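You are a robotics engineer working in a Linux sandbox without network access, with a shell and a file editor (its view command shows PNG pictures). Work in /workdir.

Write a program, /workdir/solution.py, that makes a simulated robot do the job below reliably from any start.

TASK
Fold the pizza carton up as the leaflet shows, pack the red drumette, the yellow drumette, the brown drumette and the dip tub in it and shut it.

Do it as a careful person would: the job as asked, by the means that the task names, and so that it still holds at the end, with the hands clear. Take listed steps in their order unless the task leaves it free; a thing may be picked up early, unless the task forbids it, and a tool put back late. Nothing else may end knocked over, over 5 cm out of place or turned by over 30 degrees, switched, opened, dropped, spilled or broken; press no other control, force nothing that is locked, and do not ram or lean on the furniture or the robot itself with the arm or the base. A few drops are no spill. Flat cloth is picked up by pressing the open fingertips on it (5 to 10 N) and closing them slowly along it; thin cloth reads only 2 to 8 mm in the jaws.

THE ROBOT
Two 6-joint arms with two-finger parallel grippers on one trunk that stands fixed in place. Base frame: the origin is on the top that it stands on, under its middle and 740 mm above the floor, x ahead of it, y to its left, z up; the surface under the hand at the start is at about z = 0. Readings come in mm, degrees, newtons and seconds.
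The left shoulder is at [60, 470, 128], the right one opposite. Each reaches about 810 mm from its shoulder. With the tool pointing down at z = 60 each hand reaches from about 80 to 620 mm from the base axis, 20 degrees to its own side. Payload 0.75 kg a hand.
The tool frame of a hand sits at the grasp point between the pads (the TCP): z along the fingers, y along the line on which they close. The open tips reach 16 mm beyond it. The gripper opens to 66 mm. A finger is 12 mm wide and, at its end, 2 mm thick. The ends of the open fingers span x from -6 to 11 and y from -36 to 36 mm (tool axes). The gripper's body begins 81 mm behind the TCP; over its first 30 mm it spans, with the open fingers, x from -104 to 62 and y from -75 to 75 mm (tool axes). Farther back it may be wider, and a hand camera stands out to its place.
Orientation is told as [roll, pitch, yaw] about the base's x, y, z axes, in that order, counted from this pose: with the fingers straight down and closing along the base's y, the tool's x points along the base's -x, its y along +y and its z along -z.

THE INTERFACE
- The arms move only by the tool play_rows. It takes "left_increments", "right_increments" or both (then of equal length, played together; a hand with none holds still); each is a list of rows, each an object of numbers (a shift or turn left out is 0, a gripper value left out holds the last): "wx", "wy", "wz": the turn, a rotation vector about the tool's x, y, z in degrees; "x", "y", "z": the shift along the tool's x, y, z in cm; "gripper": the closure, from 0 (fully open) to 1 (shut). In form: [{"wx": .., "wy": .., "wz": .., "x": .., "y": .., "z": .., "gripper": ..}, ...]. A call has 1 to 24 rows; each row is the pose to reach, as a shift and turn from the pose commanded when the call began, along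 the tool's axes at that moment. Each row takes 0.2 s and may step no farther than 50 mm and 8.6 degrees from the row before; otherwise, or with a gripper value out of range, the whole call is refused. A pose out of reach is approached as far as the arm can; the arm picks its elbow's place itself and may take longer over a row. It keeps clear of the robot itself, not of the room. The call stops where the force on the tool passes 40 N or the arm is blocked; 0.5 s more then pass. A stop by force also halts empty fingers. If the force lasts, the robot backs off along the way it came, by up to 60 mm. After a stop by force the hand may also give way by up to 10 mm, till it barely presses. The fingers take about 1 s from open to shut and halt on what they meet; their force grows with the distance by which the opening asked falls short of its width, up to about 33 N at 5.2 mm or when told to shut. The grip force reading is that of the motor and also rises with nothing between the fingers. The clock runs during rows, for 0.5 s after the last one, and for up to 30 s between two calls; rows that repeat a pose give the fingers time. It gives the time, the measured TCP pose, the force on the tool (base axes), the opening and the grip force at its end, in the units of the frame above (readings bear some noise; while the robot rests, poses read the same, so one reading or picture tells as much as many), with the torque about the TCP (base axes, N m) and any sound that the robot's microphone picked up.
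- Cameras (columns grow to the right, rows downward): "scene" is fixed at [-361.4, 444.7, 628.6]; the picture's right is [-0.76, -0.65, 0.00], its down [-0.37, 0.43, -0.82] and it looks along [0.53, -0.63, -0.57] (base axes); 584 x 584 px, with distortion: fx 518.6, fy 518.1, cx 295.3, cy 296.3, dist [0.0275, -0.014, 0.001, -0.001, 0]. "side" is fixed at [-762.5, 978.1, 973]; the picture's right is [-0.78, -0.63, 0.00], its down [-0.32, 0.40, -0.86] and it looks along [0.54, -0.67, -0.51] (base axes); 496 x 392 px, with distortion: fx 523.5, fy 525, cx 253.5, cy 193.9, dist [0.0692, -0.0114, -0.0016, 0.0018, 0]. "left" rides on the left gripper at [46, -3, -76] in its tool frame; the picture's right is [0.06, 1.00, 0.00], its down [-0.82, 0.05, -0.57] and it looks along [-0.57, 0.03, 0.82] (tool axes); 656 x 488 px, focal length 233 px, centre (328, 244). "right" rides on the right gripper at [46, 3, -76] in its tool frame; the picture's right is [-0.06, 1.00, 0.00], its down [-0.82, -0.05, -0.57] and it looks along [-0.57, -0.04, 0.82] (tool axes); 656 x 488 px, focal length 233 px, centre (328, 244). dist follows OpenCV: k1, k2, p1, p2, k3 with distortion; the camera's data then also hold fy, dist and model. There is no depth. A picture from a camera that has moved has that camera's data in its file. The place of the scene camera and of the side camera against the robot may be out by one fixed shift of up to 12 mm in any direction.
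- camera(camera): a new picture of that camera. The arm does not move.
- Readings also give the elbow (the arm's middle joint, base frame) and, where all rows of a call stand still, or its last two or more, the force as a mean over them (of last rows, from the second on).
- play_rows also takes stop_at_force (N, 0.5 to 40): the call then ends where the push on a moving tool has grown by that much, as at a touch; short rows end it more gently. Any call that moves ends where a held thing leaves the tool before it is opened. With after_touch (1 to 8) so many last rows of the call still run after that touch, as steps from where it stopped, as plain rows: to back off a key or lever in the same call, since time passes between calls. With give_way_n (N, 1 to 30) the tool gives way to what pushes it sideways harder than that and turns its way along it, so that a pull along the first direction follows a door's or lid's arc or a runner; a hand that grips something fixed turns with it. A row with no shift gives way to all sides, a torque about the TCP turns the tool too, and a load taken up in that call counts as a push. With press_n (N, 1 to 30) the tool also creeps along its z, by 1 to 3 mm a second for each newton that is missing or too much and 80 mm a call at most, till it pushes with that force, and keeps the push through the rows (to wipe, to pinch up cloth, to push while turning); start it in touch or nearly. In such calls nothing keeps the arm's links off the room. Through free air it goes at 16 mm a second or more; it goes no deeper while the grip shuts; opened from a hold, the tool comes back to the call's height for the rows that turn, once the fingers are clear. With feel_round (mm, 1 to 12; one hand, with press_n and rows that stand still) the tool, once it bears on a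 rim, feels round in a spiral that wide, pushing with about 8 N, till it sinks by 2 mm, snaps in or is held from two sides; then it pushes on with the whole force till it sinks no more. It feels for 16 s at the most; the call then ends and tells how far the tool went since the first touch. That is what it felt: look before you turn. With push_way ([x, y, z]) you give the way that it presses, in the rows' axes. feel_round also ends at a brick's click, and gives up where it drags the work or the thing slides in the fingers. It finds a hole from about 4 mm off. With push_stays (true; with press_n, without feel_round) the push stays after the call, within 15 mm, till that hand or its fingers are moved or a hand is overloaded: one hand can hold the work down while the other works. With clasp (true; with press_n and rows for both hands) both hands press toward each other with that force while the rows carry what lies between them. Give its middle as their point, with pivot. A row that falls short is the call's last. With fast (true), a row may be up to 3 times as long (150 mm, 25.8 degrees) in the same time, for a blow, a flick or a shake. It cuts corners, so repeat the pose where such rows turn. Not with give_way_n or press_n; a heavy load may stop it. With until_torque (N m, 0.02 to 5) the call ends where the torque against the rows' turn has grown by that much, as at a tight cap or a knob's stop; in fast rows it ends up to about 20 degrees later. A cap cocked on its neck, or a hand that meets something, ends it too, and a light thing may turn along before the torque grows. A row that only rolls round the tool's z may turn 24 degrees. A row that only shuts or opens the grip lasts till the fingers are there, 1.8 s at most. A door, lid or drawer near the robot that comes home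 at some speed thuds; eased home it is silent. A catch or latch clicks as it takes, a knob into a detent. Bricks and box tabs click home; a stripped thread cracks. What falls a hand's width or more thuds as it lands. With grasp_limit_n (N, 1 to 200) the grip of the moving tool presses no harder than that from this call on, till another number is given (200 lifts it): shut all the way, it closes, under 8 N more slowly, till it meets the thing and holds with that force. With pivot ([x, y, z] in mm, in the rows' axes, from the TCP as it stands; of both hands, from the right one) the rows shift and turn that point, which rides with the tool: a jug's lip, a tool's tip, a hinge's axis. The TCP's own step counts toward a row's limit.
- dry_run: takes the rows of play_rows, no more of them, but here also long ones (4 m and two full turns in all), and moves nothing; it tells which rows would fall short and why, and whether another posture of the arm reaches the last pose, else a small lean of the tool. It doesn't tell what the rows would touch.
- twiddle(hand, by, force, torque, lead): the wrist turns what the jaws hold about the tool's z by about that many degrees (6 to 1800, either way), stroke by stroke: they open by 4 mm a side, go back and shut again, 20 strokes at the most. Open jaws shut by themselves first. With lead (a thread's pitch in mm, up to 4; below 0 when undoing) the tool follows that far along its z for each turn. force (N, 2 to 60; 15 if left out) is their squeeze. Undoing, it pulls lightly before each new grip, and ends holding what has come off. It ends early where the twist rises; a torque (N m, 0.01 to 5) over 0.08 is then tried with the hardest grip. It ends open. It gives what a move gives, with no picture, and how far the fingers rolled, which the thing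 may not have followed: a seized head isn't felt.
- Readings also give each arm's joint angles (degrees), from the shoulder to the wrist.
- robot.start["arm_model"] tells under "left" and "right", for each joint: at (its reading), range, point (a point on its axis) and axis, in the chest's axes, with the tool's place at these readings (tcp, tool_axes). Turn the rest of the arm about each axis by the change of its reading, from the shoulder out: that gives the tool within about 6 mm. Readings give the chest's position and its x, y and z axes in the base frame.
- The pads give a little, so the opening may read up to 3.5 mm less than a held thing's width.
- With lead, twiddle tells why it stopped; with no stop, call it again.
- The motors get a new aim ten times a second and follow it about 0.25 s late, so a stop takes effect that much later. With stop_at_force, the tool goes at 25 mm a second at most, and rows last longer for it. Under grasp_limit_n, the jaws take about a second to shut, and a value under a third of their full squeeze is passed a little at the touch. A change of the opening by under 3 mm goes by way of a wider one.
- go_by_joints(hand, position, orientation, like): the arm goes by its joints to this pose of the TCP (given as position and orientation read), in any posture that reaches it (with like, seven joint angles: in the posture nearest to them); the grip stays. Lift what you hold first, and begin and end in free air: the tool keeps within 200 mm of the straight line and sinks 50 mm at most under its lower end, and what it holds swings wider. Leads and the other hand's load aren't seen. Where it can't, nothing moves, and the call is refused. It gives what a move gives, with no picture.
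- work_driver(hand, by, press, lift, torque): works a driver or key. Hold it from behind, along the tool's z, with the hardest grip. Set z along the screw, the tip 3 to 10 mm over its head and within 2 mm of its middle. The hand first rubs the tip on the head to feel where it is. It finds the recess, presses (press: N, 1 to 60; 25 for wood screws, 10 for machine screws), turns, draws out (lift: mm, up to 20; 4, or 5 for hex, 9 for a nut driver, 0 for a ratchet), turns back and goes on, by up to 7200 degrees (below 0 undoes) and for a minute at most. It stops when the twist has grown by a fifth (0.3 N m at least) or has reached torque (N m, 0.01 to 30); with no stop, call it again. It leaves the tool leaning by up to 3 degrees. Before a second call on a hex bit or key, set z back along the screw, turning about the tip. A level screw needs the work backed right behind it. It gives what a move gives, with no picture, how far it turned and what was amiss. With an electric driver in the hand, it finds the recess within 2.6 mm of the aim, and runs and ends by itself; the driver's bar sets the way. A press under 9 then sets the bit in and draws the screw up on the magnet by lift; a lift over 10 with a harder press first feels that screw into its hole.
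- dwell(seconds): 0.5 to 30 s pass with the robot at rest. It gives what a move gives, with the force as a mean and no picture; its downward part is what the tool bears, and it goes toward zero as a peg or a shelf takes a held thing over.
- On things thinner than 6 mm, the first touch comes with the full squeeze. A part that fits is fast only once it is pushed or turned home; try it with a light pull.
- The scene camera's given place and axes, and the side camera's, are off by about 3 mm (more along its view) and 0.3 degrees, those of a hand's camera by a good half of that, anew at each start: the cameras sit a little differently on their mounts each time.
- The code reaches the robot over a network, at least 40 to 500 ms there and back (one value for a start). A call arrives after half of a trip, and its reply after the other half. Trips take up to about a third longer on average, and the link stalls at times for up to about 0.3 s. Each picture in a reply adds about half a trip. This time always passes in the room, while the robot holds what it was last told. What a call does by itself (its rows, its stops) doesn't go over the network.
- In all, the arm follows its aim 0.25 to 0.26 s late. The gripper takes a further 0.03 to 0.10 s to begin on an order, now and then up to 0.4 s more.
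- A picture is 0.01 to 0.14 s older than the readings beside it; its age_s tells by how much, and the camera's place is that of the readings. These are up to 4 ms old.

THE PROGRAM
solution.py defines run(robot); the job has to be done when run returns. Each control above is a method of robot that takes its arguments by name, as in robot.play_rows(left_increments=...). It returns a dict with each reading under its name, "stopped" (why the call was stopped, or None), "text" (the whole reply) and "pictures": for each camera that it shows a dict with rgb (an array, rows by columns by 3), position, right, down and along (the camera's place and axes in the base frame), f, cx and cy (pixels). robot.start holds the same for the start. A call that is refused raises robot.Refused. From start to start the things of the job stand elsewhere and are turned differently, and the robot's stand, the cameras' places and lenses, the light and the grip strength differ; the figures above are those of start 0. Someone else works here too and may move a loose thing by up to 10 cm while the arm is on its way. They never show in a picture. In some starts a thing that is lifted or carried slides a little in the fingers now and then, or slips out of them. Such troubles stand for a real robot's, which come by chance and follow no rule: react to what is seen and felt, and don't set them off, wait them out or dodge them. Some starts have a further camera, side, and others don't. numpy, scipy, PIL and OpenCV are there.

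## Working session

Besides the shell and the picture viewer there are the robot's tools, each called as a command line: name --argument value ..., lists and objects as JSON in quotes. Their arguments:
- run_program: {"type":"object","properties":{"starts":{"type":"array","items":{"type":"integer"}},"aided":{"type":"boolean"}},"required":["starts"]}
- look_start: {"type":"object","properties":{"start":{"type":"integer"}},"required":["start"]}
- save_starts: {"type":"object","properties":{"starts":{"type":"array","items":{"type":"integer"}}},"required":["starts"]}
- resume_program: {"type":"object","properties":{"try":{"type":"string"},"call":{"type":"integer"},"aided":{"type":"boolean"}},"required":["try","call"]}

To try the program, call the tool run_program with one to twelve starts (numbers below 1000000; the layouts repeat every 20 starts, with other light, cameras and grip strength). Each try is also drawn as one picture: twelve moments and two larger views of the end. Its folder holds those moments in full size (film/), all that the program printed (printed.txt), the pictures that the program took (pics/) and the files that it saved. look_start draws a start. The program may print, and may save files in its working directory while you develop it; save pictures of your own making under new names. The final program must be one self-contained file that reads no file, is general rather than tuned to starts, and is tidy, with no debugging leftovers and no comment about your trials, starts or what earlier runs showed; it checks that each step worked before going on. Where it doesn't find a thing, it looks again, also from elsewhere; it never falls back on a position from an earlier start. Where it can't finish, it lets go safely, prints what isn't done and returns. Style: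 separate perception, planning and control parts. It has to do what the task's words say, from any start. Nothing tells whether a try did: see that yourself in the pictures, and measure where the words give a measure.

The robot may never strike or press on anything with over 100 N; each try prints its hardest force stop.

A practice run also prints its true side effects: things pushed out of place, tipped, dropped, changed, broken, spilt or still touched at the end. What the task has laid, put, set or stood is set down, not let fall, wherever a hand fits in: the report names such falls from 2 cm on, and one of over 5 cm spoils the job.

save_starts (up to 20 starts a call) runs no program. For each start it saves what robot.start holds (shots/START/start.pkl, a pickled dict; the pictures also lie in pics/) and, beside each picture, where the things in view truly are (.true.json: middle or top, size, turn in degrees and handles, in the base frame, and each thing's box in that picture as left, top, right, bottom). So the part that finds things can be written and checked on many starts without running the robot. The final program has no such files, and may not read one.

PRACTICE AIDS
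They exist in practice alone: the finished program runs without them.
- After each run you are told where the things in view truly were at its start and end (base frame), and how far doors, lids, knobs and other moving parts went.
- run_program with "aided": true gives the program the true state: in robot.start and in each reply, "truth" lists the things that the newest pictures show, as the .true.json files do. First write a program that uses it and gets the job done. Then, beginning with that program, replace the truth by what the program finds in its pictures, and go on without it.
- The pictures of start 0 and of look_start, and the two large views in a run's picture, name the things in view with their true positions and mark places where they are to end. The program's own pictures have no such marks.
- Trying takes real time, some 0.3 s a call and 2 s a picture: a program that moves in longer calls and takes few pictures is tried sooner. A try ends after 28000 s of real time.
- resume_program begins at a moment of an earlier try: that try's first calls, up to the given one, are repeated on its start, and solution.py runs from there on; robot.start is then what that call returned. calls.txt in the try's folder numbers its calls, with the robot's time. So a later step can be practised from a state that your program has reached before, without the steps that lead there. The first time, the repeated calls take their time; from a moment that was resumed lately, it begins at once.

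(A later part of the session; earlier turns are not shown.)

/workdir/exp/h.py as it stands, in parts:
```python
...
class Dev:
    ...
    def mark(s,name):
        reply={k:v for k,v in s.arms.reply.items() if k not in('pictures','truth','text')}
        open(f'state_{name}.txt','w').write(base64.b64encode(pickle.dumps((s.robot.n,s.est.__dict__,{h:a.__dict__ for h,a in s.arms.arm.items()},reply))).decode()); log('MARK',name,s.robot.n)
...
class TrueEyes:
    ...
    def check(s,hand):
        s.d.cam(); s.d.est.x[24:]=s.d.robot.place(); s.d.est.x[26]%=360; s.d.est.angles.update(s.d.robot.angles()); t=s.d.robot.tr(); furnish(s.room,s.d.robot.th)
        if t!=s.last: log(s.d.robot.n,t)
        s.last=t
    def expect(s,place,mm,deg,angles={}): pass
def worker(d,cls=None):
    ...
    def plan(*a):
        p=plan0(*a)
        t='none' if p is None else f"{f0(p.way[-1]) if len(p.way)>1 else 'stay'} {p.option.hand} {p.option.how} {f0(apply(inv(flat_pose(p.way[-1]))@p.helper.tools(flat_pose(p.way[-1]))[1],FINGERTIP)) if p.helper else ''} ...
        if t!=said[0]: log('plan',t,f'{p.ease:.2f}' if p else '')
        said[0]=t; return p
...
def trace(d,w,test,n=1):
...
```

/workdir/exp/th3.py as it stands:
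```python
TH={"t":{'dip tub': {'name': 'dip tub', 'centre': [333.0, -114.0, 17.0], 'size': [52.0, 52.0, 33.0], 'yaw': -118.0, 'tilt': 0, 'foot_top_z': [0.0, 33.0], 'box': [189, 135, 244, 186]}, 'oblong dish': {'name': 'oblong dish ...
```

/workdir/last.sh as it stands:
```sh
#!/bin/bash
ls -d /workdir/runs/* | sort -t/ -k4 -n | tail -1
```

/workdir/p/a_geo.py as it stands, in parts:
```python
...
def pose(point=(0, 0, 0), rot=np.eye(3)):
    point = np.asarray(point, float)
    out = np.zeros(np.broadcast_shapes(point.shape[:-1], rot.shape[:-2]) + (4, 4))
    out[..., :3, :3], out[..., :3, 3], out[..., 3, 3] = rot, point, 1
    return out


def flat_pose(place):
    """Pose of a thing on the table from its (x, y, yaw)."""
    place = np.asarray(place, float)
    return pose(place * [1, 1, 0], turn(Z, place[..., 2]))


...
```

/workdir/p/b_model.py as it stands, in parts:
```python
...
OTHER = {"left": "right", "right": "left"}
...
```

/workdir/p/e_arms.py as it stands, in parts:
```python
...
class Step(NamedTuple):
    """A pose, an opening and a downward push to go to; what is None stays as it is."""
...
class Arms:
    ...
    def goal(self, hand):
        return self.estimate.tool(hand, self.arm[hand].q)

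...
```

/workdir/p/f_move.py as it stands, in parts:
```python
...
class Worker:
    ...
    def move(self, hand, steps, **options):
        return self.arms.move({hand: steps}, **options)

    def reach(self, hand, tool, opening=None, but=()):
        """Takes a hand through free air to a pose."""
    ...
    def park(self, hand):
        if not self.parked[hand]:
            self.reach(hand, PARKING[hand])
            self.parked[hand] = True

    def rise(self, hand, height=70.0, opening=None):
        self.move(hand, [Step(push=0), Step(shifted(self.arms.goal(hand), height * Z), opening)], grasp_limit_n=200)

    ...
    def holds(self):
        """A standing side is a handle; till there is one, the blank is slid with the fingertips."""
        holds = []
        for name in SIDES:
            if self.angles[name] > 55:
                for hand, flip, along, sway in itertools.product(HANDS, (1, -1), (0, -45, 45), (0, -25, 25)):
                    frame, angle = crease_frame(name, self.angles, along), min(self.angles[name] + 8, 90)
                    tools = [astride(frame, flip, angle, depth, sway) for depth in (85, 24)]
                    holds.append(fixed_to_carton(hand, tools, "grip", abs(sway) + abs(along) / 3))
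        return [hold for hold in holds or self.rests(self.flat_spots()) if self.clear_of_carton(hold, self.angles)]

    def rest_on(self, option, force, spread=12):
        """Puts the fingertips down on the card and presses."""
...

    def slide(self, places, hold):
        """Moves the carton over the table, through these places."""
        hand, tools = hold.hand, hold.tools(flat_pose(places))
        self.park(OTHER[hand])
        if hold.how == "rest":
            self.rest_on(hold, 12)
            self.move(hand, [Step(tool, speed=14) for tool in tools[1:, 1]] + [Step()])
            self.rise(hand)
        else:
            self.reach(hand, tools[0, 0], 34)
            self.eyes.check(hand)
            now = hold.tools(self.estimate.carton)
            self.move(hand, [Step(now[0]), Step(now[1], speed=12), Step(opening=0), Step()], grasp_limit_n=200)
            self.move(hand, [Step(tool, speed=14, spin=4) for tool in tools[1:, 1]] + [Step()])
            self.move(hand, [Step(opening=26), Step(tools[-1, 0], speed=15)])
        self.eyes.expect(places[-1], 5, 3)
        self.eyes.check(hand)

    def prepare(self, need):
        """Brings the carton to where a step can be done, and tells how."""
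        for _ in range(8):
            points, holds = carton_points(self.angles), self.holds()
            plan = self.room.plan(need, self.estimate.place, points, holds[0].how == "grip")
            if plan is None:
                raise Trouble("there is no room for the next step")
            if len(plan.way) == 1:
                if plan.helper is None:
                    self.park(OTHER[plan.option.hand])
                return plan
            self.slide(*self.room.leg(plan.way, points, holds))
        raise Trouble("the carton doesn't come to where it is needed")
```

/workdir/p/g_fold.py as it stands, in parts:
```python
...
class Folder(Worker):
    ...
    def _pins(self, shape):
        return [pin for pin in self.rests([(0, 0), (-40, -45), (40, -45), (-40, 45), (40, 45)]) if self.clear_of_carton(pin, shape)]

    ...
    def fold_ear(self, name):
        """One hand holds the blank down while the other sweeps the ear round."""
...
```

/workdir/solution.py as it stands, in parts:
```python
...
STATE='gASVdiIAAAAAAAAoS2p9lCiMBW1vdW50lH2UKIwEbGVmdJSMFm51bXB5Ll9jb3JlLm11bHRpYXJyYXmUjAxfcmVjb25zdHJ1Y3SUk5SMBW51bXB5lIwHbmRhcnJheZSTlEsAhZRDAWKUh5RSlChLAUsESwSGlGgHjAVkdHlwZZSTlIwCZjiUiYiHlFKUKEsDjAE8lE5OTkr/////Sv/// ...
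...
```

```bash
cd /workdir && cat p/g_fold.py p/dev.py exp/h.py exp/g4.py exp/th3.py mk2.sh
```

```text
# ======================================================================================
# Skills: folding
# ======================================================================================


class Pinch(NamedTuple):
    """A hand across a crease: one fingertip on the card inside it, one at the panel's edge."""
    frame: np.ndarray
    flip: int

    def inner(self, roll, opening, x, z=CARD):
        return self.frame @ with_tip_at([x, 0, z], turn(-Y, roll) @ pointing(90 * self.flip), self.flip * opening / 2)

    def outer(self, roll, opening, x, z=0.0):
        return self.inner(roll, -opening, x, z)


def pinch_need(name, angles):
    """Room to raise a panel; the blank drifts inward on the way."""
    width, drift = PANEL_WIDTH[name], 10 + max(0.0, 40 - angles[name])
    alongs = {"side": (20, -20, 50, -50), "wing": (0, -25, 25), "flap": (0, -45, 45), "wall": (0,)}[name.split()[-1]]
    options = []
    for hand, flip, along in itertools.product(HANDS, (1, -1), alongs):
        frame = crease_frame(name, angles, along)
        pinch = Pinch(frame, flip)
        tools = [pinch.outer(-5, 66, width + 8, 70), pinch.outer(-5, 66, width + 8), pinch.inner(45, 45, -15),
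                 pinch.inner(45, 45, -drift), astride(frame @ pose(-drift * X), flip, 142, 14)]
        options.append(fixed_to_carton(hand, tools, (flip, along), abs(along) / 3))
    points = carton_points(*({**angles, name: angle} for angle in (angles[name], 45, 90, 135)))
    return Need(np.vstack([points, points - drift * crease_frame(name, angles)[:3, 0]]), options)


class Folder(Worker):
    """Folds the carton's panels."""

    def _pinch(self, name, option):
        flip, along = option.how
        return Pinch(self.estimate.carton @ crease_frame(name, self.angles, along), flip)

    def _meet_flat_edge(self, hand, pinch, width):
        """Sets one fingertip on the card and the other against its edge, just off the table."""
        arms, arm, opening, roll = self.arms, self.arms.arm[hand], width + 6, -2.9

        def outer_height():
            return apply(arms.tool(hand), FINGERTIP - pinch.flip * arms.reading(hand, "opening") / 2 * Y)[2]

        arm.bearing = -pinch.flip
        arms.land(hand, [Step(pinch.outer(-5, arm.opening, width + 8, 12)), Step(pinch.outer(-5, opening, width + 8, 7), opening),
                         Step(pinch.outer(-5, opening, width + 8), speed=3)], 0.0)
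        self.move(hand, [Step(pinch.outer(-5, opening, width - 5), push=6, speed=3)])
        table, arm.bearing = outer_height(), pinch.flip
        for _ in range(4):
            self.move(hand, [Step(pinch.inner(roll, opening, -11), push=max(arm.push, 18), spin=1), Step()])
            arms.bear(hand, 26)
            hover = outer_height() - table
            if 0.12 < hover < 0.7:
                break
            roll += 0.7 if hover <= 0.12 else -np.degrees((hover - 0.35) / opening)
        return roll, -11.0

    def _meet_raised_edge(self, hand, pinch, width, angle, force):
        """Sets one fingertip into the crease, with the panel's edge next to the other finger."""
        arm, roll, x = self.arms.arm[hand], -1.5, -4.0
        opening = min(arm.opening - 3.5, width * (cos(angle) - 0.13 * sin(angle)) - x + 5)
        arm.bearing = pinch.flip
        self.arms.land(hand, [Step(pinch.inner(roll, arm.opening, x - 2, 14)), Step(pinch.inner(roll, opening, x, 9), opening),
                              Step(pinch.inner(roll, opening, x), speed=3)], CARD)
        self.move(hand, [Step(pinch.inner(roll, opening, x), push=0.55 * force)])
        self.arms.bear(hand, force)
        return roll, x

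    def _roll_up(self, hand, pinch, roll, x, top, force):
        """Squeezes the panel's edge and rolls about the inner fingertip, then lets the panel go."""
        arms = self.arms
        self.move(hand, [Step(pinch.inner(roll, arms.arm[hand].opening - 3, x), 0), Step()], grasp_limit_n=13)
        opening, rolls = arms.reading(hand, "opening"), np.linspace(roll, top, int(np.ceil(top / 12)) + 1)[1:]
        for roll in rolls:
            x -= 8 / len(rolls)
            stopped = self.move(hand, [Step(pinch.inner(roll, opening, x), push=arms.push_for(hand, force), spin=4)])
            before, opening = opening, arms.reading(hand, "opening")
            if stopped or opening < before - 10:
                break
        self.move(hand, [Step(pinch.inner(roll, opening + 4, x, 4), opening + 4, 0), Step(pinch.inner(roll, 66, x, 12), 66, speed=6),
                         Step(pinch.inner(0, 66, x + 10, 75))], grasp_limit_n=200)

    def _fold_over(self, hand, pinch, x, top):
        """Shuts the fingers on a panel that stands half up and folds it over, so that it springs back less."""
        start = self.arms.arm[hand].opening
        shut = [Step(pinch.inner(-3, opening, x * opening / start, CARD + max(0, 18 - opening) * 0.8), opening - 3,
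                     self.arms.arm[hand].push * (opening > 16)) for opening in np.linspace(start, 4, int(start / 5))[1:]]
        self.move(hand, shut + [Step(opening=0), Step()], grasp_limit_n=200)
        arc = [Step(astride(pinch.frame, pinch.flip, angle, 14)) for angle in np.linspace(90, top, 10)]
        self.move(hand, arc + [Step()])
        self.move(hand, arc[::-1] + [Step(opening=26), Step(astride(pinch.frame, pinch.flip, 88, 85))])

    def raise_panel(self, name, top=143.0):
        """Raises a flat panel in strokes, each of which leaves it a little higher, and folds it over."""
        width = PANEL_WIDTH[name]
        for _ in range(10):
            if self.angles[name] > springs_back_to(top - 8) - 14:
                return
            need = pinch_need(name, self.angles)
            option = self.prepare(need._replace(options=[o for o in need.options if self.clear_of_carton(o, self.angles)])).option
            hand = option.hand
            self.reach(hand, option.tools(self.estimate.carton)[0], min(66, width + 18))
            self.eyes.check(hand)
            pinch, angle = self._pinch(name, option), self.angles[name]
            if angle < 4:
                self._roll_up(hand, pinch, *self._meet_flat_edge(hand, pinch, width), 22, 26)
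                folded, drift = 29, 20
            elif angle < 32:
                force = 24 if angle < 15 else 18
                self._roll_up(hand, pinch, *self._meet_raised_edge(hand, pinch, width, angle, force), 45, force)
                folded, drift = angle + 51, 12
            else:
                self._fold_over(hand, pinch, self._meet_raised_edge(hand, pinch, width, angle, 14)[1], top)
                folded, drift = top - 8, 3
            self.eyes.expect(self.estimate.place - drift * pinch.frame[:3, 0], 8, 2, {name: springs_back_to(folded)})
            self.eyes.check(hand)
        raise Trouble(f"the {name} doesn't come up")

    def _pins(self, shape):
        return [pin for pin in self.rests([(0, 0), (-40, -45), (40, -45), (-40, 45), (40, 45)]) if self.clear_of_carton(pin, shape)]

    def _ear_arc(self, name):
        """Fingertip points that sweep an ear in. They follow the ear with its side a little short of upright."""
        side = name.split()[0] + " side"
        crease = PANELS[name]["crease"]
        touched = (crease[:3, 3] + 43 * crease[:3, 0]) * [132 / 116, 1, 0]

        def tip(angle, off):
            return apply(panel_frames({side: 77, name: angle})[name], touched - off * Z) - 20 * Z

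        arc = [tip(0, 30)] + [tip(angle, 8) for angle in range(0, 151, 15)]
        return np.array([arc[0] + 55 * Z, *arc, arc[-3], arc[-5], tip(70, 14), tip(70, 14) + 55 * Z])

    def fold_ear(self, name):
        """One hand holds the blank down while the other sweeps the ear round."""
        for _ in range(4):
            if self.angles[name] > 62:
                return
            options = [leaning_home(hand, self._ear_arc(name)[[0, 1, 5, 8, 12, 16]], yaw, lean, (yaw, lean))
                       for hand in HANDS for yaw in (-90, -45, 0, 45, 90) for lean in (0, 20)]
            plan = self.prepare(Need(carton_points(self.angles), options, self._pins(self.angles)))
            hand = plan.option.hand
            self.park(hand)
            self.rest_on(plan.helper, 22)
            self.reach(hand, plan.option.tools(self.estimate.carton)[0], 0)
            self.eyes.check(hand)
            tools = leaning_home(hand, self._ear_arc(name), *plan.option.how).tools(self.estimate.carton)
            self.move(hand, [Step(tool, speed=14) for tool in tools])
            self.rise(plan.helper.hand)
            self.eyes.expect(self.estimate.place, 3, 2, {name: 78})
            self.eyes.check(hand)
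        raise Trouble(f"the {name} doesn't stay in")

    def _front_roll(self, flip):
        """Poses and openings with which one finger rolls the front wall up and the inner wall over it."""
        frame = crease_frame("front wall", {})
        pinch, way = Pinch(frame, flip), []
        start = self.angles["front wall"], self.angles["wall top"], self.angles["inner wall"]

        def add(angles, off, roll, opening):
            shape = dict(zip(("front wall", "wall top", "inner wall"), angles))
            x, _, z = apply(inv(frame) @ panel_frames(shape)["inner wall"], [0, -170, -off])
            way.append((pinch.inner(roll, opening, x, z), opening))

        add(start, 22, -30, 0)
        way.insert(0, (shifted(way[0][0], 60 * Z), 0))
        add(start, 2, -30, 0)
        for angles, roll, opening in (((15, 12, 82), -30, 0), ((35, 18, 88), -26, 0), ((55, 18, 88), -20, 12),
                                      ((75, 14, 85), -12, 30), ((91, 12, 80), -4, 46), ((92, 35, 82), 0, 44)):
            if angles[0] > start[0] + 8:
                add(angles, 2, roll, opening)
        way += [(pinch.inner(0, 40, -32, 30), 40), (pinch.inner(0, 34, -28, 22), 34)]
        return way

    def roll_front(self):
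        """One hand holds the bottom down; the other stands the front wall up and locks the inner wall behind it."""
        options = [fixed_to_carton(hand, [tool for tool, _ in self._front_roll(flip)], flip)
                   for hand in HANDS for flip in (1, -1)]
        shapes = [self.angles, {**self.angles, "front wall": 45}, {**self.angles, "front wall": 90}]
        plan = self.prepare(Need(carton_points(*shapes), options, self._pins(self.angles)))
        hand, flip = plan.option.hand, plan.option.how
        self.park(hand)
        self.rest_on(plan.helper, 24)
        self.reach(hand, plan.option.tools(self.estimate.carton)[0], 0)
        self.eyes.check(hand)
        steps = [Step(self.estimate.carton @ tool, opening, speed=8) for tool, opening in self._front_roll(flip)]
        self.move(hand, steps)
        wall = self.estimate.carton @ crease_frame("front wall", {}) @ pose(-3.3 * X)
        self.move(hand, [Step(astride(wall, flip, 90, 16), 8, speed=3), Step(opening=0), Step(), Step()], grasp_limit_n=200)
        self.move(hand, [Step(opening=30), Step(astride(wall, flip, 90, 90))])
        self.rise(plan.helper.hand)
        self.eyes.expect(self.estimate.place, 4, 2, {name: 90 for name in (
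            "front wall", "wall top", "inner wall", "left front ear", "right front ear", *SIDES)})
        self.eyes.check(hand)


# ---------------------------------------------------------------- dev
LOG=open('log.txt','w')
def log(*a): print(*a,file=LOG,flush=True)
def f1(v): return '['+' '.join(f'{x:.1f}' for x in v)+']'
def f0(v): return '['+' '.join(f'{x:.0f}' for x in v)+']'
SHORT={'left side':'LS','right side':'RS','left front ear':'LFE','right front ear':'RFE','left back ear':'LBE','right back ear':'RBE','front wall':'FW','wall top':'WT','inner wall':'IW','back wall':'BW','lid':'LID','flap':'FL','left wing':'LW','right wing':'RW'}
LONG={v:k for k,v in SHORT.items()}
TRUE={k:'pizza carton '+{'flap':'lid flap','left wing':'left lid wing','right wing':'right lid wing'}.get(k,k) for k in SHORT}
class Spy:
    """robot wrapper that keeps the newest truth and counts calls"""
    def __init__(s,robot,n=0):
        s.r=robot; s.start=robot.start; s.Refused=robot.Refused; s.th={}; s.n=n; s.keep(robot.start)
    def keep(s,r):
        s.now={t['name']:t for t in r.get('truth') or []}; s.th.update(s.now); return r
    def __getattr__(s,k):
        def call(**a):
            r=getattr(s.r,k)(**a); s.n+=1
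            extra={k:str(v)[:110] for k,v in r.items() if k not in('text','truth','pictures','time_s') and not k.startswith(('left_','right_','chest','left joints','right joints','stops so','stopped in')) and v}
            if extra: log('  !',s.n,extra)
            return s.keep(r)
        return call
    def angles(s): return {k:s.th[v]['now'] for k,v in TRUE.items() if v in s.th}
    def place(s):
        t=s.th['pizza carton']; p=np.array([*t['centre'][:2],t['yaw']],float)
        A=[];B=[]
        for k,v in TRUE.items():
            if v in s.now and PANELS[k]['parent']=='bottom': A.append(PANELS[k]['crease'][:2,3]); B.append(s.now[v]['pivot'][:2])
        if len(A)==4:
            A=np.array(A);B=np.array(B,float); a=A-A.mean(0); b=B-B.mean(0)
            y=atan2((a[:,0]*b[:,1]-a[:,1]*b[:,0]).sum(),(a*b).sum()); p[2]+=np.clip(wrap(y-p[2]),-.5,.5); p[:2]+=np.clip(B.mean(0)-p[:2],-.5,.5)
        return p
    def tr(s):
        t=s.now.get('pizza carton'); o=''
        if t: o+=f"C{f0(t['centre'])} y{t['yaw']%360:.0f} "+(f"t{t['tilt']} " if t['tilt'] else '')
        return o+' '.join(f"{SHORT[k]}{s.now[v]['now']:.0f}" for k,v in TRUE.items() if v in s.now and abs(s.now[v]['now'])>1.5)
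import pickle,base64
class Dev:
    def __init__(s,robot,state=None):
        s.robot=Spy(robot)
        if state is None:
            s.est=Estimate(robot.start); s.arms=Arms(s.robot,s.est); s.est.x[24:]=s.robot.place(); s.est.cov[24:,24:]=np.diag([.2,.2,.05])
        else:
            n,e,arm,reply=pickle.loads(base64.b64decode(state)); s.robot.n=n
            s.est=Estimate.__new__(Estimate); s.est.__dict__=e; s.arms=Arms.__new__(Arms); s.arms.robot=s.robot; s.arms.estimate=s.est; s.arms.reply=reply; s.arms.heard=[]; s.arms.arm={}
            for h in HANDS: s.arms.arm[h]=Arm.__new__(Arm); s.arms.arm[h].__dict__=arm[h]
    def mark(s,name):
        reply={k:v for k,v in s.arms.reply.items() if k not in('pictures','truth','text')}
        open(f'state_{name}.txt','w').write(base64.b64encode(pickle.dumps((s.robot.n,s.est.__dict__,{h:a.__dict__ for h,a in s.arms.arm.items()},reply))).decode()); log('MARK',name,s.robot.n)
    def cam(s,c='scene'): return s.robot.camera(camera=c)['pictures'][c]
    def sync(s,c='scene'):
        if c: s.cam(c)
        s.est.x[24:]=s.robot.place(); s.est.angles.update(s.robot.angles()); log(s.robot.n,'sync',s.robot.tr())
    def look(s,h):
        pic=s.cam(h); e=s.est; q=joints_for(h,read_camera(pic)@inv(e.mount[h])); f=lambda x: inv(e.camera(h,q,x))@flat_pose(x[24:])
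        T=f(e.x); about=inv(e.mount[h])[:3,3]
        def diff(T2): D=T2@inv(T); return np.r_[apply(D,about)-about,rotvec(D[:3,:3])]
        H=np.stack([diff(f(e.x+0.01*v))/0.01 for v in np.eye(27)],1)
        T2,qual,n,info=OLD['align'](OLD['View'](pic),T,np.sqrt(np.diag(H@e.cov@H.T))+[1,1,1,.4,.4,.4],about)
        if T2 is None or qual<.3: log('look failed',qual); return
        e.update(H,diff(T2),info['cov']+np.diag([.4,.4,.4,.15,.15,.15])**2); log(s.robot.n,f'look {h} q{qual:.2f} n{n:.0f} d{f1(diff(T2))}')
    def to(s,h,T,opening=None):
        q=s.est.joints(h,T)
        if joint_margin(q)<1: raise Trouble(f'{h} no reach {q}')
        s.arms.follow(h,[T],opening)
    def state(s,h):
        Ci=inv(s.est.carton); T=s.arms.tool(h); G=s.arms.goal(h); rd=lambda k:s.arms.reading(h,k)
        return f"{h[0].upper()}{f0(apply(Ci@T,FINGERTIP))} e{f0(Ci[:3,:3]@(T[:3,3]-G[:3,3]))} F{f0(Ci[:3,:3]@rd('wrist_force'))} o{rd('opening')} g{rd('gripper_force'):.0f}"
    def go(s,tag,paths,**k):
        r=s.arms.move(paths,**k)
        if tag: log(s.robot.n,tag,' '.join(s.state(h) for h in paths),'|',s.robot.tr())
        return r
    def up(s,h,dz=70,opening=None): s.go('',{h:[Step(push=0),Step(shifted(s.arms.goal(h),dz*Z),opening)]})
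    def park(s,h):
        s.to(h,pose((300,300 if h=='left' else -380,260),pointing(0)))
def furnish(room,th):
    room.things={}
    for n,t in th.items():
        pl=[*t.get('centre',[0,0])[:2],t.get('yaw',0)]
        if n=='leaflet': room.things[n]=easel(pl,t['size'])
        if n=='oblong dish': room.things[n]=block(pl,(125,200,34))
        if n=='dip tub': room.things[n]=post(pl,27,34)
class TrueEyes:
    def __init__(s,d,room): s.d=d; s.room=room; s.last=None
    def check(s,hand):
        s.d.cam(); s.d.est.x[24:]=s.d.robot.place(); s.d.est.x[26]%=360; s.d.est.angles.update(s.d.robot.angles()); t=s.d.robot.tr(); furnish(s.room,s.d.robot.th)
        if t!=s.last: log(s.d.robot.n,t)
        s.last=t
    def expect(s,place,mm,deg,angles={}): pass
def worker(d,cls=None):
    room=Room(); w=(cls or Folder)(d.arms,TrueEyes(d,room),room); d.robot.th={**TH.get('t',{}),**d.robot.th}; w.eyes.check('left')
    plan0=room.plan; said=[None]
    def plan(*a):
        p=plan0(*a)
        t='none' if p is None else f"{f0(p.way[-1]) if len(p.way)>1 else 'stay'} {p.option.hand} {p.option.how} {f0(apply(inv(flat_pose(p.way[-1]))@p.helper.tools(flat_pose(p.way[-1]))[1],FINGERTIP)) if p.helper else ''}"
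        if t!=said[0]: log('plan',t,f'{p.ease:.2f}' if p else '')
        said[0]=t; return p
    room.plan=plan
    return w
def calibrate(d):
    C=d.est.carton
    for p,R in (((0,20,130),pointing(200,15,180)),((-40,0,90),pointing(130,10,90)),((-60,30,90),pointing(290,15,270))):
        d.to('right',C@pose(p,R)); d.look('right')
    d.park('right')
    for p,R in (((-20,-110,130),pointing(180,20,-90)),((0,-90,90),pointing(110,25,-90)),((-30,-120,90),pointing(250,15,-90))):
        d.to('left',C@pose(p,R)); d.look('left')
    d.park('left')

def trace(d,w,test,n=1):
    mv=w.move
    def move(h,steps,**k):
        if not test(steps): return mv(h,steps,**k)
        for i in range(0,len(steps),n):
            r=d.go('s',{h:steps[i:i+n]},**k)
            if r: return r
    w.move=move
def run(robot):
    d=Dev(robot,STATE); w=worker(d)
    for n in('right front ear','left front ear'): w.fold_ear(n)
    d.mark('ears')
    w.raise_panel('inner wall'); d.mark('iw')
    trace(d,w,lambda s:len(s)>8 or len(s)==4 and s[0].speed==3)
    w.roll_front(); d.mark('front')
TH={"t":{'dip tub': {'name': 'dip tub', 'centre': [333.0, -114.0, 17.0], 'size': [52.0, 52.0, 33.0], 'yaw': -118.0, 'tilt': 0, 'foot_top_z': [0.0, 33.0], 'box': [189, 135, 244, 186]}, 'oblong dish': {'name': 'oblong dish', 'centre': [231.0, 108.0, 6.0], 'size': [125.0, 200.0, 12.0], 'yaw': 105.0, 'tilt': 0, 'foot_top_z': [0.0, 12.0], 'box': [381, 0, 539, 187]}, 'leaflet': {'name': 'leaflet', 'centre': [551.0, -169.0, 133.0], 'size': [420.0, 193.0, 265.0], 'yaw': -110.0, 'tilt': 0, 'foot_top_z': [0.0, 265.0], 'box': [0, 178, 344, 488]}}}
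#!/bin/bash
# mk2.sh exp.py [statefile]
cd /workdir
{ cat p/a_geo.py p/b_model.py p/c_state.py p/d_plan.py p/e_arms.py p/f_move.py p/g_fold.py p/dev.py; echo "def _old():"; cat src/vis0.py src/vis1.py | sed 's/^/    /'; echo "    return locals()"; echo "OLD=_old()"; cat exp/h.py exp/th3.py
if [ -n "$2" ]; then echo "STATE='$(cat $2)'"; else echo "STATE=None"; fi; cat $1; } > solution.py; python3 -m py_compile solution.py
```

```bash
cd /workdir && cat src/vis0.py src/vis1.py; cat dv.py; ls; ls start0/pics; cat runs/044_start3/log.txt
```

```text
import numpy as np, cv2
from scipy.spatial.transform import Rotation as Rot
CARD=3.0
def mirror(pts): return [(-x,y) for x,y in pts]
def _panels():
    P={}
    def add(n,parent,hinge,axis,poly): P[n]=dict(parent=parent,hinge=np.array([*hinge,CARD/2]),axis=np.array(axis,float),poly=np.array(poly,float))
    def rect(x,y0,y1): return [(-x,y0),(x,y0),(x,y1),(-x,y1)]
    add('base',None,(0,0),(1,0,0),rect(91.5,-86.5,86.5))
    for s,k in((1,'R'),(-1,'L')):
        m=(lambda p:p) if s>0 else mirror
        add(k+'S','base',(s*91.5,0),(0,-s,0),m([(91.5,-83.2),(139.5,-83.2),(139.5,83.2),(91.5,83.2)]))
        add(k+'FE',k+'S',(0,-83.2),(-1,0,0),m([(94.5,-83.2),(138.5,-83.2),(138.5,-121),(129,-142),(94.5,-142)]))
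        add(k+'BE',k+'S',(0,83.2),(1,0,0),m([(94.5,83.2),(138.5,83.2),(138.5,119),(129,138.5),(94.5,138.5)]))
    add('FW','base',(0,-86.5),(-1,0,0),rect(91.5,-134.5,-86.5))
    add('WT','FW',(0,-134.5),(-1,0,0),rect(88,-141.2,-134.5))
    add('IW','WT',(0,-141.2),(-1,0,0),rect(88,-186.5,-141.2))
    add('BW','base',(0,86.5),(1,0,0),rect(91.5,86.5,134.5))
    add('LID','BW',(0,134.5),(1,0,0),rect(86.5,134.5,298.3))
    add('FL','LID',(0,298.3),(1,0,0),[(-82,298.3),(82,298.3),(71,336),(-71,336)])
    for s,k in((1,'R'),(-1,'L')):
        m=(lambda p:p) if s>0 else mirror
        add(k+'W','LID',(s*86.5,0),(0,-s,0),m([(86.5,141),(98,146),(112,162),(124,186),(124,278),(86.5,294)]))
    return P
PANELS=_panels()
def panel_frames(angles):
    """4x4 place of every panel (flat-blank coordinates -> carton frame)."""
    F={}
    for n,p in PANELS.items():
        if p['parent'] is None: F[n]=np.eye(4); continue
        T=np.eye(4); a=np.radians(angles.get(n,0.))
        if a:
            k=p['axis']; K=np.array([[0,-k[2],k[1]],[k[2],0,-k[0]],[-k[1],k[0],0]])
            T[:3,:3]=np.eye(3)+np.sin(a)*K+(1-np.cos(a))*K@K; T[:3,3]=p['hinge']-T[:3,:3]@p['hinge']
        F[n]=F[p['parent']]@T
    return F
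def _marks():
    M=[]
    def line(panel,kind,a,b,inward=None):
        a,b=np.array(a,float),np.array(b,float); n=max(1,round(np.linalg.norm(b-a)/24))
        for i in range(n): M.append((panel,kind,a+(b-a)*i/n,a+(b-a)*(i+1)/n))
    def rim(panel,pts):
        c=PANELS[panel]['poly'].mean(0)
        for a,b in zip(pts[:-1],pts[1:]):
            d=np.subtract(b,a); e=c-a
            line(panel,'rim',*((a,b) if d[0]*e[1]-d[1]*e[0]>0 else (b,a)))
    for s,k in((1,'R'),(-1,'L')):
        m=(lambda p:p) if s>0 else mirror
        line('base','crease',(s*91.5,-78),(s*91.5,78))
        line(k+'S','crease',(s*97,-83.2),(s*136,-83.2)); line(k+'S','crease',(s*97,83.2),(s*136,83.2))
        line('LID','crease',(s*86.5,148),(s*86.5,290))
        line('base','slot',(s*34,-79.3),(s*67,-79.3))
        line('FW','slit',(s*93,-88),(s*93,-133)); line('BW','slit',(s*93,88),(s*93,133))
        rim(k+'S',m([(139.5,-82),(139.5,82)]))
        rim(k+'FE',m([(138.5,-85),(138.5,-121),(129,-142),(96,-142)]))
        rim(k+'BE',m([(138.5,85),(138.5,119),(129,138.5),(108,138.5)]))
        rim('IW',m([(88,-146),(88,-186.5),(69,-186.5)])); rim('IW',m([(65,-189.5),(34,-189.5)]))
        rim(k+'W',m([(112,162),(124,186),(124,278),(88,293.4)]))
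        rim('FL',m([(82,300),(71,336)]))
    rim('IW',[(-30,-186.5),(30,-186.5)]); rim('FL',[(-70,336),(70,336)])
    line('base','crease',(-28,-86.5),(28,-86.5)); line('base','crease',(-88,86.5),(88,86.5))
    line('WT','double',(-85,-137.85),(85,-137.85))
    line('BW','crease',(-84,134.5),(84,134.5)); line('LID','crease',(-80,298.3),(80,298.3))
    return M
MARKS=_marks()
class View:
    def __init__(s,pic):
        s.pic=pic
        f=cv2.GaussianBlur(pic['rgb'].astype(np.float32),(0,0),0.7)+3
        L=np.log(f); s.grey=L.mean(2); s.chroma=(L[...,0]-L[...,1])-0.15*(L[...,1]-L[...,2])
        warm=(L[...,0]-L[...,2]>0.25)&(f[...,0]>40)
        s.level=np.median(s.grey[warm]) if warm.sum()>500 else np.median(s.grey)
        dark=(s.grey<s.level-0.85).astype(np.uint8)
        dark=cv2.morphologyEx(dark,cv2.MORPH_OPEN,np.ones((9,9),np.uint8))
        s.clear=1-cv2.dilate(dark,np.ones((7,7),np.uint8)).astype(np.float32)
        s.T=np.eye(4); s.T[:3,:3]=np.c_[pic['right'],pic['down'],pic['along']]; s.T[:3,:3]=Rot.from_matrix(s.T[:3,:3]).as_matrix(); s.T[:3,3]=pic['position']
    def pix(s,P):
        p=s.pic; z=np.maximum(P[...,2],5); x=P[...,0]/z; y=P[...,1]/z
        if 'dist' in p:
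            k1,k2,p1,p2,k3=p['dist']; r2=np.minimum(x*x+y*y,1.5); k=1+k1*r2+k2*r2*r2+k3*r2**3
            x,y=x*k+2*p1*x*y+p2*(r2+2*x*x), y*k+p1*(r2+2*y*y)+2*p2*x*y
        return np.stack([p['f']*x+p['cx']-0.5,p.get('fy',p['f'])*y+p['cy']-0.5],-1)
def se3(v,about=np.zeros(3)):
    T=np.eye(4); T[:3,:3]=Rot.from_rotvec(v[3:6],degrees=True).as_matrix(); T[:3,3]=v[:3]+about-T[:3,:3]@about; return T
def xf(T,P): return P@T[:3,:3].T+T[:3,3]
from scipy.ndimage import gaussian_filter1d, map_coordinates, maximum_filter1d
def responses(view,A,B,Q,kinds,reach):
    """A,B ends of marks, Q 1 mm inward of the middle (camera frame)."""
    a,b,q=view.pix(A),view.pix(B),view.pix(Q); mid=view.pix((A+B)/2)
    d=b-a; ln=np.linalg.norm(d,axis=1); n=np.c_[-d[:,1],d[:,0]]/np.maximum(ln,1e-6)[:,None]
    sc=((q-mid)*n).sum(1); n*=np.sign(sc)[:,None]; sc=np.abs(sc)
    pad=14; off=np.arange(-reach-pad,reach+pad+0.01,0.5); t=np.linspace(0.05,0.95,12)
    G=a[:,None,None]+d[:,None,None]*t[None,:,None,None]+n[:,None,None]*off[None,None,:,None]
    N=len(A); gx,gy=[G[...,i].reshape(N*12,-1).astype(np.float32) for i in(0,1)]
    get=lambda im,mode=cv2.BORDER_REPLICATE: cv2.remap(im,gx,gy,cv2.INTER_LINEAR,borderMode=mode).reshape(N,12,-1).mean(1)
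    grey,chroma,clear=get(view.grey),get(view.chroma),get(view.clear,cv2.BORDER_CONSTANT)
    R=np.zeros_like(grey); sm=lambda x,sg,o=0: gaussian_filter1d(x,2*sg,order=o,mode='nearest')
    for i,k in enumerate(kinds):
        if k=='rim':
            c=-sm(chroma[i],1.5,1)*2*1.5*2.5/0.035; g=np.abs(sm(grey[i],1.0,1))*2*2.5/0.10
            r=np.tanh(np.maximum(c,0))*(0.7+0.3*np.tanh(g))
        else:
            w={'crease':1.8,'double':4.0,'slit':1.0,'slot':2.0}[k]; sg=np.clip(w*sc[i],1.0,6)
            v=sm(grey[i],sg); sh=int(round(2*2.2*sg)); l=np.roll(v,sh)-v; rr=np.roll(v,-sh)-v
            r=np.tanh(np.maximum(np.minimum(l,rr)*0.6+0.2*(l+rr)*(np.minimum(l,rr)>0),0)/{'crease':0.06,'double':0.05,'slit':0.15,'slot':0.25}[k])
            r*={'crease':0.8,'double':0.6,'slit':1.3,'slot':1.5}[k]
        R[i]=r
    ok=(-maximum_filter1d(-clear,9,axis=1))>0.9
    R=np.where(ok,R,0)[:,2*pad:-2*pad]; ok=ok[:,2*pad:-2*pad]
    w=np.clip(ln/14,0,1)*(A[:,2]>15)*(B[:,2]>15)*(sc>0.12)
    return mid,n,R*w[:,None],ok*w[:,None]
def align(view,T,sig,about,rng=np.random.default_rng(0),stages=((36,3.0,1500),(14,1.5,300),(6,0.7,0),(4,0.5,0))):
    """T: carton->camera."""
    A=np.array([[*m[2],CARD] for m in MARKS]); B=np.array([[*m[3],CARD] for m in MARKS]); kinds=[m[1] for m in MARKS]
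    D=(B-A)/np.linalg.norm(B-A,axis=1)[:,None]; Mid=(A+B)/2; Q=Mid+np.c_[-D[:,1],D[:,0],0*D[:,0]]
    x=np.zeros(6); place=lambda x: se3(x*sig,about)@T
    for reach,blur,nh in stages:
        Tx=place(x)
        mid,n,R,ok=responses(view,xf(Tx,A),xf(Tx,B),xf(Tx,Q),kinds,reach)
        J=np.stack([((view.pix(xf(place(x+0.01*e),Mid))-mid)*n).sum(1)/0.01 for e in np.eye(6)],1)
        use=ok.max(1)>0; J,R,ok=J[use],R[use],ok[use]
        if len(J)<5: return None,0,0,None
        off=np.arange(-reach,reach+0.01,0.5)
        R=R+(ok.max(1,keepdims=True)-ok)*0.15
        H=np.vstack([np.zeros(6),rng.normal(size=(nh,6))*(1 if reach>20 else 0.25)])
        for bl,keep in((blur*2,60),(blur,12),(blur/2,1)):
            Rb=gaussian_filter1d(R,2*bl,axis=1,mode='nearest'); rows=np.arange(len(J))
            def score(H): return Rb[rows,np.clip(np.rint((H@J.T+reach)*2).astype(int),0,len(off)-1)].sum(1)-0.25*((H+x)**2).sum(1)
            H=H[np.argsort(-score(H))[:keep*2 if keep>1 else 4]]
            for it in range(8):
                e=H@J.T; K=np.exp(-0.5*((off[None,None]-e[...,None])/(bl+0.3))**2)*R[None]**2
                w=K.sum(2); tgt=(K*off).sum(2)/(w+1e-9); w=w/((bl+0.3)*5); w=w/(w+0.1)/(0.5+0.3*bl)**2
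                Hs=np.einsum('hn,ni,nj->hij',w,J,J)+np.eye(6)
                H=np.linalg.solve(Hs,((w*tgt)@J-x)[...,None])[...,0]
            o=np.argsort(-score(H))[:keep]; H=H[o]; Hs=Hs[o]; w=w[o]; res=(tgt-H[:1]@J.T)[o]
        x=x+H[0]
    idx=np.clip(np.rint((H[0]@J.T+reach)*2).astype(int),0,len(off)-1)
    seen=ok[rows,idx]; q=(R[rows,idx]*(seen>0)).sum()/max(seen.sum(),1)
    return place(x),q,seen.sum(),dict(cov=np.linalg.inv(Hs[0])*np.outer(sig,sig),x=x,use=np.nonzero(use)[0],res=res[0],w=w[0],J=J)
def draw(view,T,angles={},s=2):
    im=cv2.resize(np.clip(view.pic['rgb']*(150/np.exp(view.level)),0,255).astype(np.uint8),None,fx=s,fy=s,interpolation=cv2.INTER_CUBIC)
    F=panel_frames(angles)
    for n,p in PANELS.items():
        P=np.c_[p['poly'],np.full(len(p['poly']),CARD)]
        for a,b in zip(P,np.roll(P,1,0)):
            L=xf(T@F[n],np.linspace(a,b,max(2,int(np.linalg.norm(a-b)/4)))); L=L[L[:,2]>10]
            for u,v in (view.pix(L)+0.5)*s-0.5:
                if 0<u<im.shape[1] and 0<v<im.shape[0]: cv2.circle(im,(int(round(u)),int(round(v))),1,(0,0,255),-1)
    return im
import json,pickle,glob,numpy as np,cv2
def truth(i):
    th={}
    for f in glob.glob(f'/workdir/shots/{i}/pics/*.true.json'):
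        for t in json.load(open(f))['things']: th[t['name']]=t
    return th
def start(i): return pickle.load(open(f'/workdir/shots/{i}/start.pkl','rb'))
def loadpic(f):
    p=json.load(open(f[:-4]+'.json')); p={k:(np.array(v) if isinstance(v,list) else v) for k,v in p.items()}
    p['rgb']=cv2.imread(f)[:,:,::-1].copy(); return p
def proj(p,P):
    P=np.asarray(P,float); d=P-p['position']
    z=d@p['along']; x=d@p['right']/z; y=d@p['down']/z
    if 'dist' in p:
        k1,k2,p1,p2,k3=p['dist']; r2=x*x+y*y; k=1+k1*r2+k2*r2*r2+k3*r2**3
        x,y=x*k+2*p1*x*y+p2*(r2+2*x*x), y*k+p1*(r2+2*y*y)+2*p2*x*y
    return np.stack([p['f']*x+p['cx'],p.get('fy',p['f'])*y+p['cy']],-1)
def rect(p,c,yaw,xr,yr,s,z=3):
    xs=np.arange(xr[0],xr[1],1/s); ys=np.arange(yr[1],yr[0],-1/s)
    X,Y=np.meshgrid(xs,ys); a=np.radians(yaw)
    P=np.stack([c[0]+X*np.cos(a)-Y*np.sin(a),c[1]+X*np.sin(a)+Y*np.cos(a),0*X+z],-1)
    uv=proj(p,P).astype(np.float32)
    return cv2.remap(p['rgb'],uv[...,0],uv[...,1],cv2.INTER_CUBIC)
def save(f,im): cv2.imwrite(f,np.ascontiguousarray(im[:,:,::-1]))
__pycache__
dv.py
exp
last.sh
mk.sh
mk2.sh
mont.py
p
pics
runs
shots
solution.py
src
start0
tmp
000_left.json
000_left.png
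000_right.json
000_right.png
000_scene.json
000_scene.png
000_side.json
000_side.png
107 C[98 -213 2] y180 LS70 RS69
plan [188 -182 200] right (90, 20) [-40 45 3] 0.70
114 C[187 -184 2] y200 LS70 RS69
plan stay right (90, 20) [-40 45 3] 0.70
124 C[186 -182 2] y200 LS70 RS69
128 C[198 -173 2] y193 LS70 RS70 RFE6
plan [183 -203 203] right (90, 20) [-40 -45 3] 0.41
135 C[183 -200 2] y204 LS69 RS70 RFE6
plan [168 -200 204] right (90, 20) [-40 -45 3] 0.46
141 C[170 -201 2] y203 LS69 RS70 RFE6
plan stay right (90, 20) [-40 -45 3] 0.44
149 C[169 -201 2] y203 LS69 RS70 RFE6
153 C[183 -201 2] y205 LS69 RS70 RFE5
plan [168 -200 205] right (90, 20) [-40 -45 3] 0.46
160 C[170 -202 2] y204 LS69 RS70 RFE5
plan stay right (90, 20) [-40 -45 3] 0.43
172 C[182 -200 2] y203 LS69 RS69 RFE7
187 C[217 -203 2] y216 LS69 RS70 RFE11
```

View /workdir/start0/pics/000_scene.png

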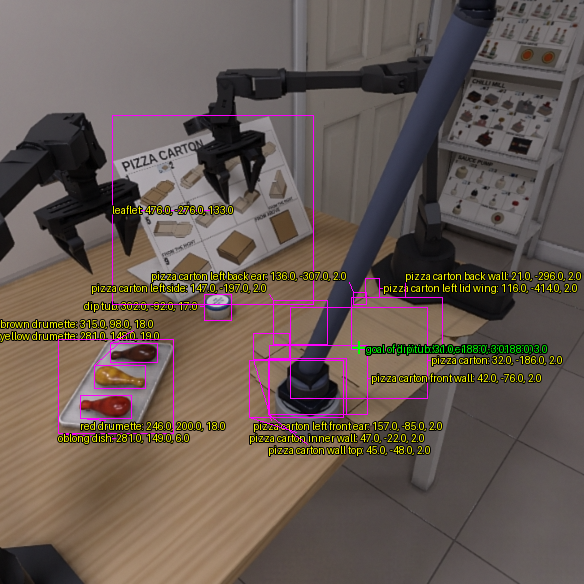

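```bash
cd /workdir && python3 - <<'E'
import re
s=open('p/f_move.py').read()
old=s[s.index("    def slide(self, places, hold):"):s.index("    def prepare(self, need):")]
new='''    def take_hold(self, hold):
        """Grips a standing wall."""
        hand = hold.hand
        self.reach(hand, hold.tools(self.estimate.carton)[0], 34)
        self.eyes.check(hand)
        above, down = hold.tools(self.estimate.carton)
        self.move(hand, [Step(above), Step(down, speed=12), Step(opening=0), Step()], grasp_limit_n=200)

    def let_go(self, hand):
        tool = self.arms.goal(hand)
        self.move(hand, [Step(opening=26, push=0), Step(tool @ pose(-60 * Z), speed=15)])

    def slide(self, places, hold):
        """Moves the carton over the table, through these places."""
        hand, tools = hold.hand, hold.tools(flat_pose(places))
        self.park(OTHER[hand])
        if hold.how == "rest":
            self.rest_on(hold, 12)
            self.move(hand, [Step(tool, speed=14) for tool in tools[1:, 1]] + [Step()])
            self.rise(hand)
        else:
            self.take_hold(hold)
            self.move(hand, [Step(tool, speed=14, spin=4) for tool in tools[1:, 1]] + [Step()])
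            self.let_go(hand)
        self.eyes.expect(places[-1], 5, 3)
        self.eyes.check(hand)

'''
s=s.replace(old,new).replace("(0, -45, 45), (0, -25, 25)","(0, -55, 55), (0, -25, 25)")
open('p/f_move.py','w').write(s)
s=open('p/g_fold.py').read()
s=s.replace("options, self._pins(self.angles)))\n            hand = plan.option.hand\n            self.park(hand)\n            self.rest_on(plan.helper, 22)","options, self.holds()))\n            hand = plan.option.hand\n            self.park(hand)\n            self.take_hold(plan.helper)")
s=s.replace("            self.rise(plan.helper.hand)\n            self.eyes.expect(self.estimate.place, 3, 2, {name: 78})","            self.let_go(plan.helper.hand)\n            self.eyes.expect(self.estimate.place, 3, 2, {name: 78})")
open('p/g_fold.py','w').write(s)
E
cat > exp/g5.py <<'E'
def run(robot):
    d=Dev(robot,STATE); w=worker(d)
    d.robot.th.pop('dip tub'); TH['t'].pop('dip tub')
    trace(d,w,lambda s:len(s)>15 and s[0].spin!=4,2)
    for n in('right front ear','left front ear'): w.fold_ear(n)
    d.mark('ears')
E
./mk2.sh exp/g5.py runs/041_start3/state_sides.txt
```

```text
(no output)
```

resume_program --try "041_start3" --call 106 --aided true

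```text
start 3: the program ran to its end; ended at 304 s after 56 calls; force stops 0; side effects: none; picture: runs/045_start3/film.png
truly, at the start (base frame, mm): pizza carton middle [135.0, -239.0, 2.0], turned 179.0 degrees; red drumette middle [171.0, 93.0, 18.0], turned 101.0 degrees; pizza carton inside top [135.0, -241.0, 3.0], turned 179.0 degrees; yellow drumette middle [231.0, 108.0, 19.0], turned -77.0 degrees; brown drumette middle [290.0, 124.0, 18.0], turned 109.0 degrees; dip tub middle [333.0, -114.0, 17.0], turned -118.0 degrees; oblong dish middle [231.0, 108.0, 6.0], turned 105.0 degrees; pizza carton left front ear middle [252.0, -128.0, 2.0], turned to -0.0 degrees (shut 90.0, open 0.0); pizza carton inner wall middle [137.0, -74.0, 2.0], turned to 0.0 degrees (shut 90.0, open 0.0); pizza carton wall top middle [136.0, -101.0, 2.0], turned to -0.0 degrees (shut 90.0, open 0.0); pizza carton front wall middle [136.0, -129.0, 2.0], turned to -0.0 degrees (shut 90.0, open 0.0); pizza carton left side middle [251.0, -240.0, 2.0], turned to 0.0 degrees (shut 90.0, open 0.0); leaflet middle [551.0, -169.0, 133.0], turned -110.0 degrees; pizza carton left back ear middle [249.0, -351.0, 2.0], turned to 0.0 degrees (shut 90.0, open 0.0); pizza carton right front ear middle [21.0, -126.0, 2.0], turned to -0.0 degrees (shut 90.0, open 0.0); pizza carton back wall middle [134.0, -350.0, 2.0], turned to -0.0 degrees (shut 90.0, open 0.0)
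truly, at the end (base frame, mm): pizza carton middle [183.0, -196.0, 2.0], turned -159.0 degrees; red drumette middle [171.0, 93.0, 18.0], turned 101.0 degrees; pizza carton inside top [183.0, -198.0, 3.0], turned -159.0 degrees; yellow drumette middle [231.0, 108.0, 19.0], turned -77.0 degrees; brown drumette middle [290.0, 124.0, 18.0], turned 109.0 degrees; dip tub middle [333.0, -114.0, 17.0], turned -118.0 degrees; pizza carton left front ear middle [220.0, -81.0, 34.0], turned to 68.4 degrees (shut 90.0, open 0.0); pizza carton right side middle [89.0, -232.0, 24.0], turned to 69.9 degrees (shut 90.0, open 0.0); pizza carton right front ear middle [82.0, -137.0, 34.0], turned to 74.4 degrees (shut 90.0, open 0.0); pizza carton front wall middle [143.0, -93.0, 2.0], turned to 0.1 degrees (shut 90.0, open 0.0); pizza carton wall top middle [133.0, -67.0, 2.0], turned to -0.1 degrees (shut 90.0, open 0.0); pizza carton inner wall middle [124.0, -42.0, 2.0], turned to -0.0 degrees (shut 90.0, open 0.0); pizza carton right back ear middle [128.0, -335.0, 24.0], turned to -0.3 degrees (shut 90.0, open 0.0); pizza carton left side middle [277.0, -160.0, 24.0], turned to 66.7 degrees (shut 90.0, open 0.0); pizza carton back wall middle [222.0, -300.0, 2.0], turned to 0.1 degrees (shut 90.0, open 0.0); oblong dish middle [231.0, 108.0, 6.0], turned 105.0 degrees
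truly, parts that move: pizza carton left front ear turns from 90 (shut) to 0 (open) degrees: -0 at the start, -0 to 132.5 on the way, 68.4 at the end; pizza carton inner wall turns from 90 (shut) to 0 (open) degrees: 0 at the start, 0 to 0 on the way, -0 at the end; pizza carton wall top turns from 90 (shut) to 0 (open) degrees: -0 at the start, -0.1 to -0 on the way, -0.1 at the end; pizza carton front wall turns from 90 (shut) to 0 (open) degrees: -0 at the start, -0 to 0.3 on the way, 0.1 at the end; pizza carton left side turns from 90 (shut) to 0 (open) degrees: 0 at the start, 0 to 84.7 on the way, 66.7 at the end; pizza carton left back ear turns from 90 (shut) to 0 (open) degrees: 0 at the start, -0.3 to 0 on the way, -0.3 at the end; pizza carton right front ear turns from 90 (shut) to 0 (open) degrees: -0 at the start, -0.1 to 141.2 on the way, 74.4 at the end; pizza carton back wall turns from 90 (shut) to 0 (open) degrees: -0 at the start, -0.1 to 0.2 on the way, 0.1 at the end
```

```bash
cd /workdir && cat $(./last.sh)/log.txt
```

```text
107 C[98 -213 2] y180 LS70 RS69
plan [173 -198 200] right (0, 20) [-97 -55 25] 0.93
114 C[172 -198 2] y190 LS70 RS69
plan [172 -198 200] right (90, 0) [-97 -55 25] 0.88
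120 C[174 -197 2] y200 LS70 RS70
plan stay right (90, 0) [-97 -55 25] 0.86
128 C[169 -200 2] y200 LS77 RS70
129 s R[132 -127 15] e[0 -0 1] F[-1 -0 2] o0.0 g23 | C[169 -200 2] y200 LS77 RS70
130 s R[100 -126 22] e[1 1 0] F[3 5 -1] o0.0 g22 | C[169 -200 2] y200 LS77 RS80 RFE15
131 s R[79 -122 26] e[2 -2 0] F[0 -4 -2] o0.0 g23 | C[169 -200 3] y200 t1 LS78 RS90 RFE36
132 s R[65 -104 30] e[2 -1 0] F[-0 -6 -1] o0.0 g23 | C[169 -200 2] y200 LS77 RS89 RFE77
133 s R[58 -82 30] e[0 -1 -0] F[-1 -4 -0] o0.0 g23 | C[169 -200 2] y200 LS77 RS89 RFE109
134 s R[64 -61 29] e[-0 -1 -0] F[-2 -5 0] o0.0 g23 | C[170 -200 2] y200 LS77 RS73 RFE141
135 s R[60 -69 31] e[-0 1 1] F[2 4 -0] o0.0 g23 | C[170 -200 2] y200 LS77 RS64 RFE122
136 s R[67 -111 29] e[1 2 -0] F[2 3 0] o0.0 g22 | C[170 -200 2] y200 LS77 RS64 RFE81
137 s R[67 -112 83] e[0 1 -1] F[-0 1 -4] o0.0 g23 | C[169 -200 2] y200 LS77 RS64 RFE74
139 C[169 -200 2] y200 LS70 RS64 RFE74
plan [184 -200 200] left (0, 20) [99 -0 24] 1.00
146 C[182 -197 2] y201 LS70 RS70 RFE74
plan stay left (0, 20) [99 -0 24] 1.00
151 C[182 -196 2] y201 LS70 RS71 RFE74
152 s L[-131 -126 14] e[0 -0 -0] F[1 1 1] o0.1 g22 | C[182 -196 2] y201 LS70 RS71 RFE74
153 s L[-101 -127 21] e[-2 0 -0] F[-1 3 -3] o0.1 g23 | C[182 -196 2] y201 LS79 RS71 LFE18 RFE74
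154 s L[-80 -121 26] e[-3 -0 -0] F[-2 -6 0] o0.1 g23 | C[182 -196 2] y201 LS85 RS72 LFE39 RFE74
155 s L[-65 -104 29] e[-2 -1 -1] F[-1 -6 -1] o0.1 g22 | C[182 -196 2] y201 LS84 RS72 LFE69 RFE74
156 s L[-58 -83 30] e[-1 -1 -0] F[-1 -7 0] o0.1 g22 | C[182 -196 2] y201 LS78 RS71 LFE101 RFE74
157 s L[-64 -61 30] e[0 -2 1] F[-0 -7 1] o0.1 g23 | C[182 -196 2] y201 LS75 RS71 LFE132 RFE74
158 s L[-59 -70 30] e[0 0 -1] F[1 7 -1] o0.1 g22 | C[182 -196 2] y201 LS68 RS71 LFE116 RFE74
159 s L[-67 -112 28] e[-0 1 -1] F[2 6 -1] o0.1 g23 | C[182 -196 2] y201 LS67 RS71 LFE69 RFE74
160 s L[-66 -112 84] e[0 1 -0] F[0 0 -2] o0.1 g22 | C[183 -196 2] y201 LS67 RS71 LFE68 RFE74
162 C[183 -196 2] y201 LS67 RS70 LFE68 RFE74
MARK ears 162
```

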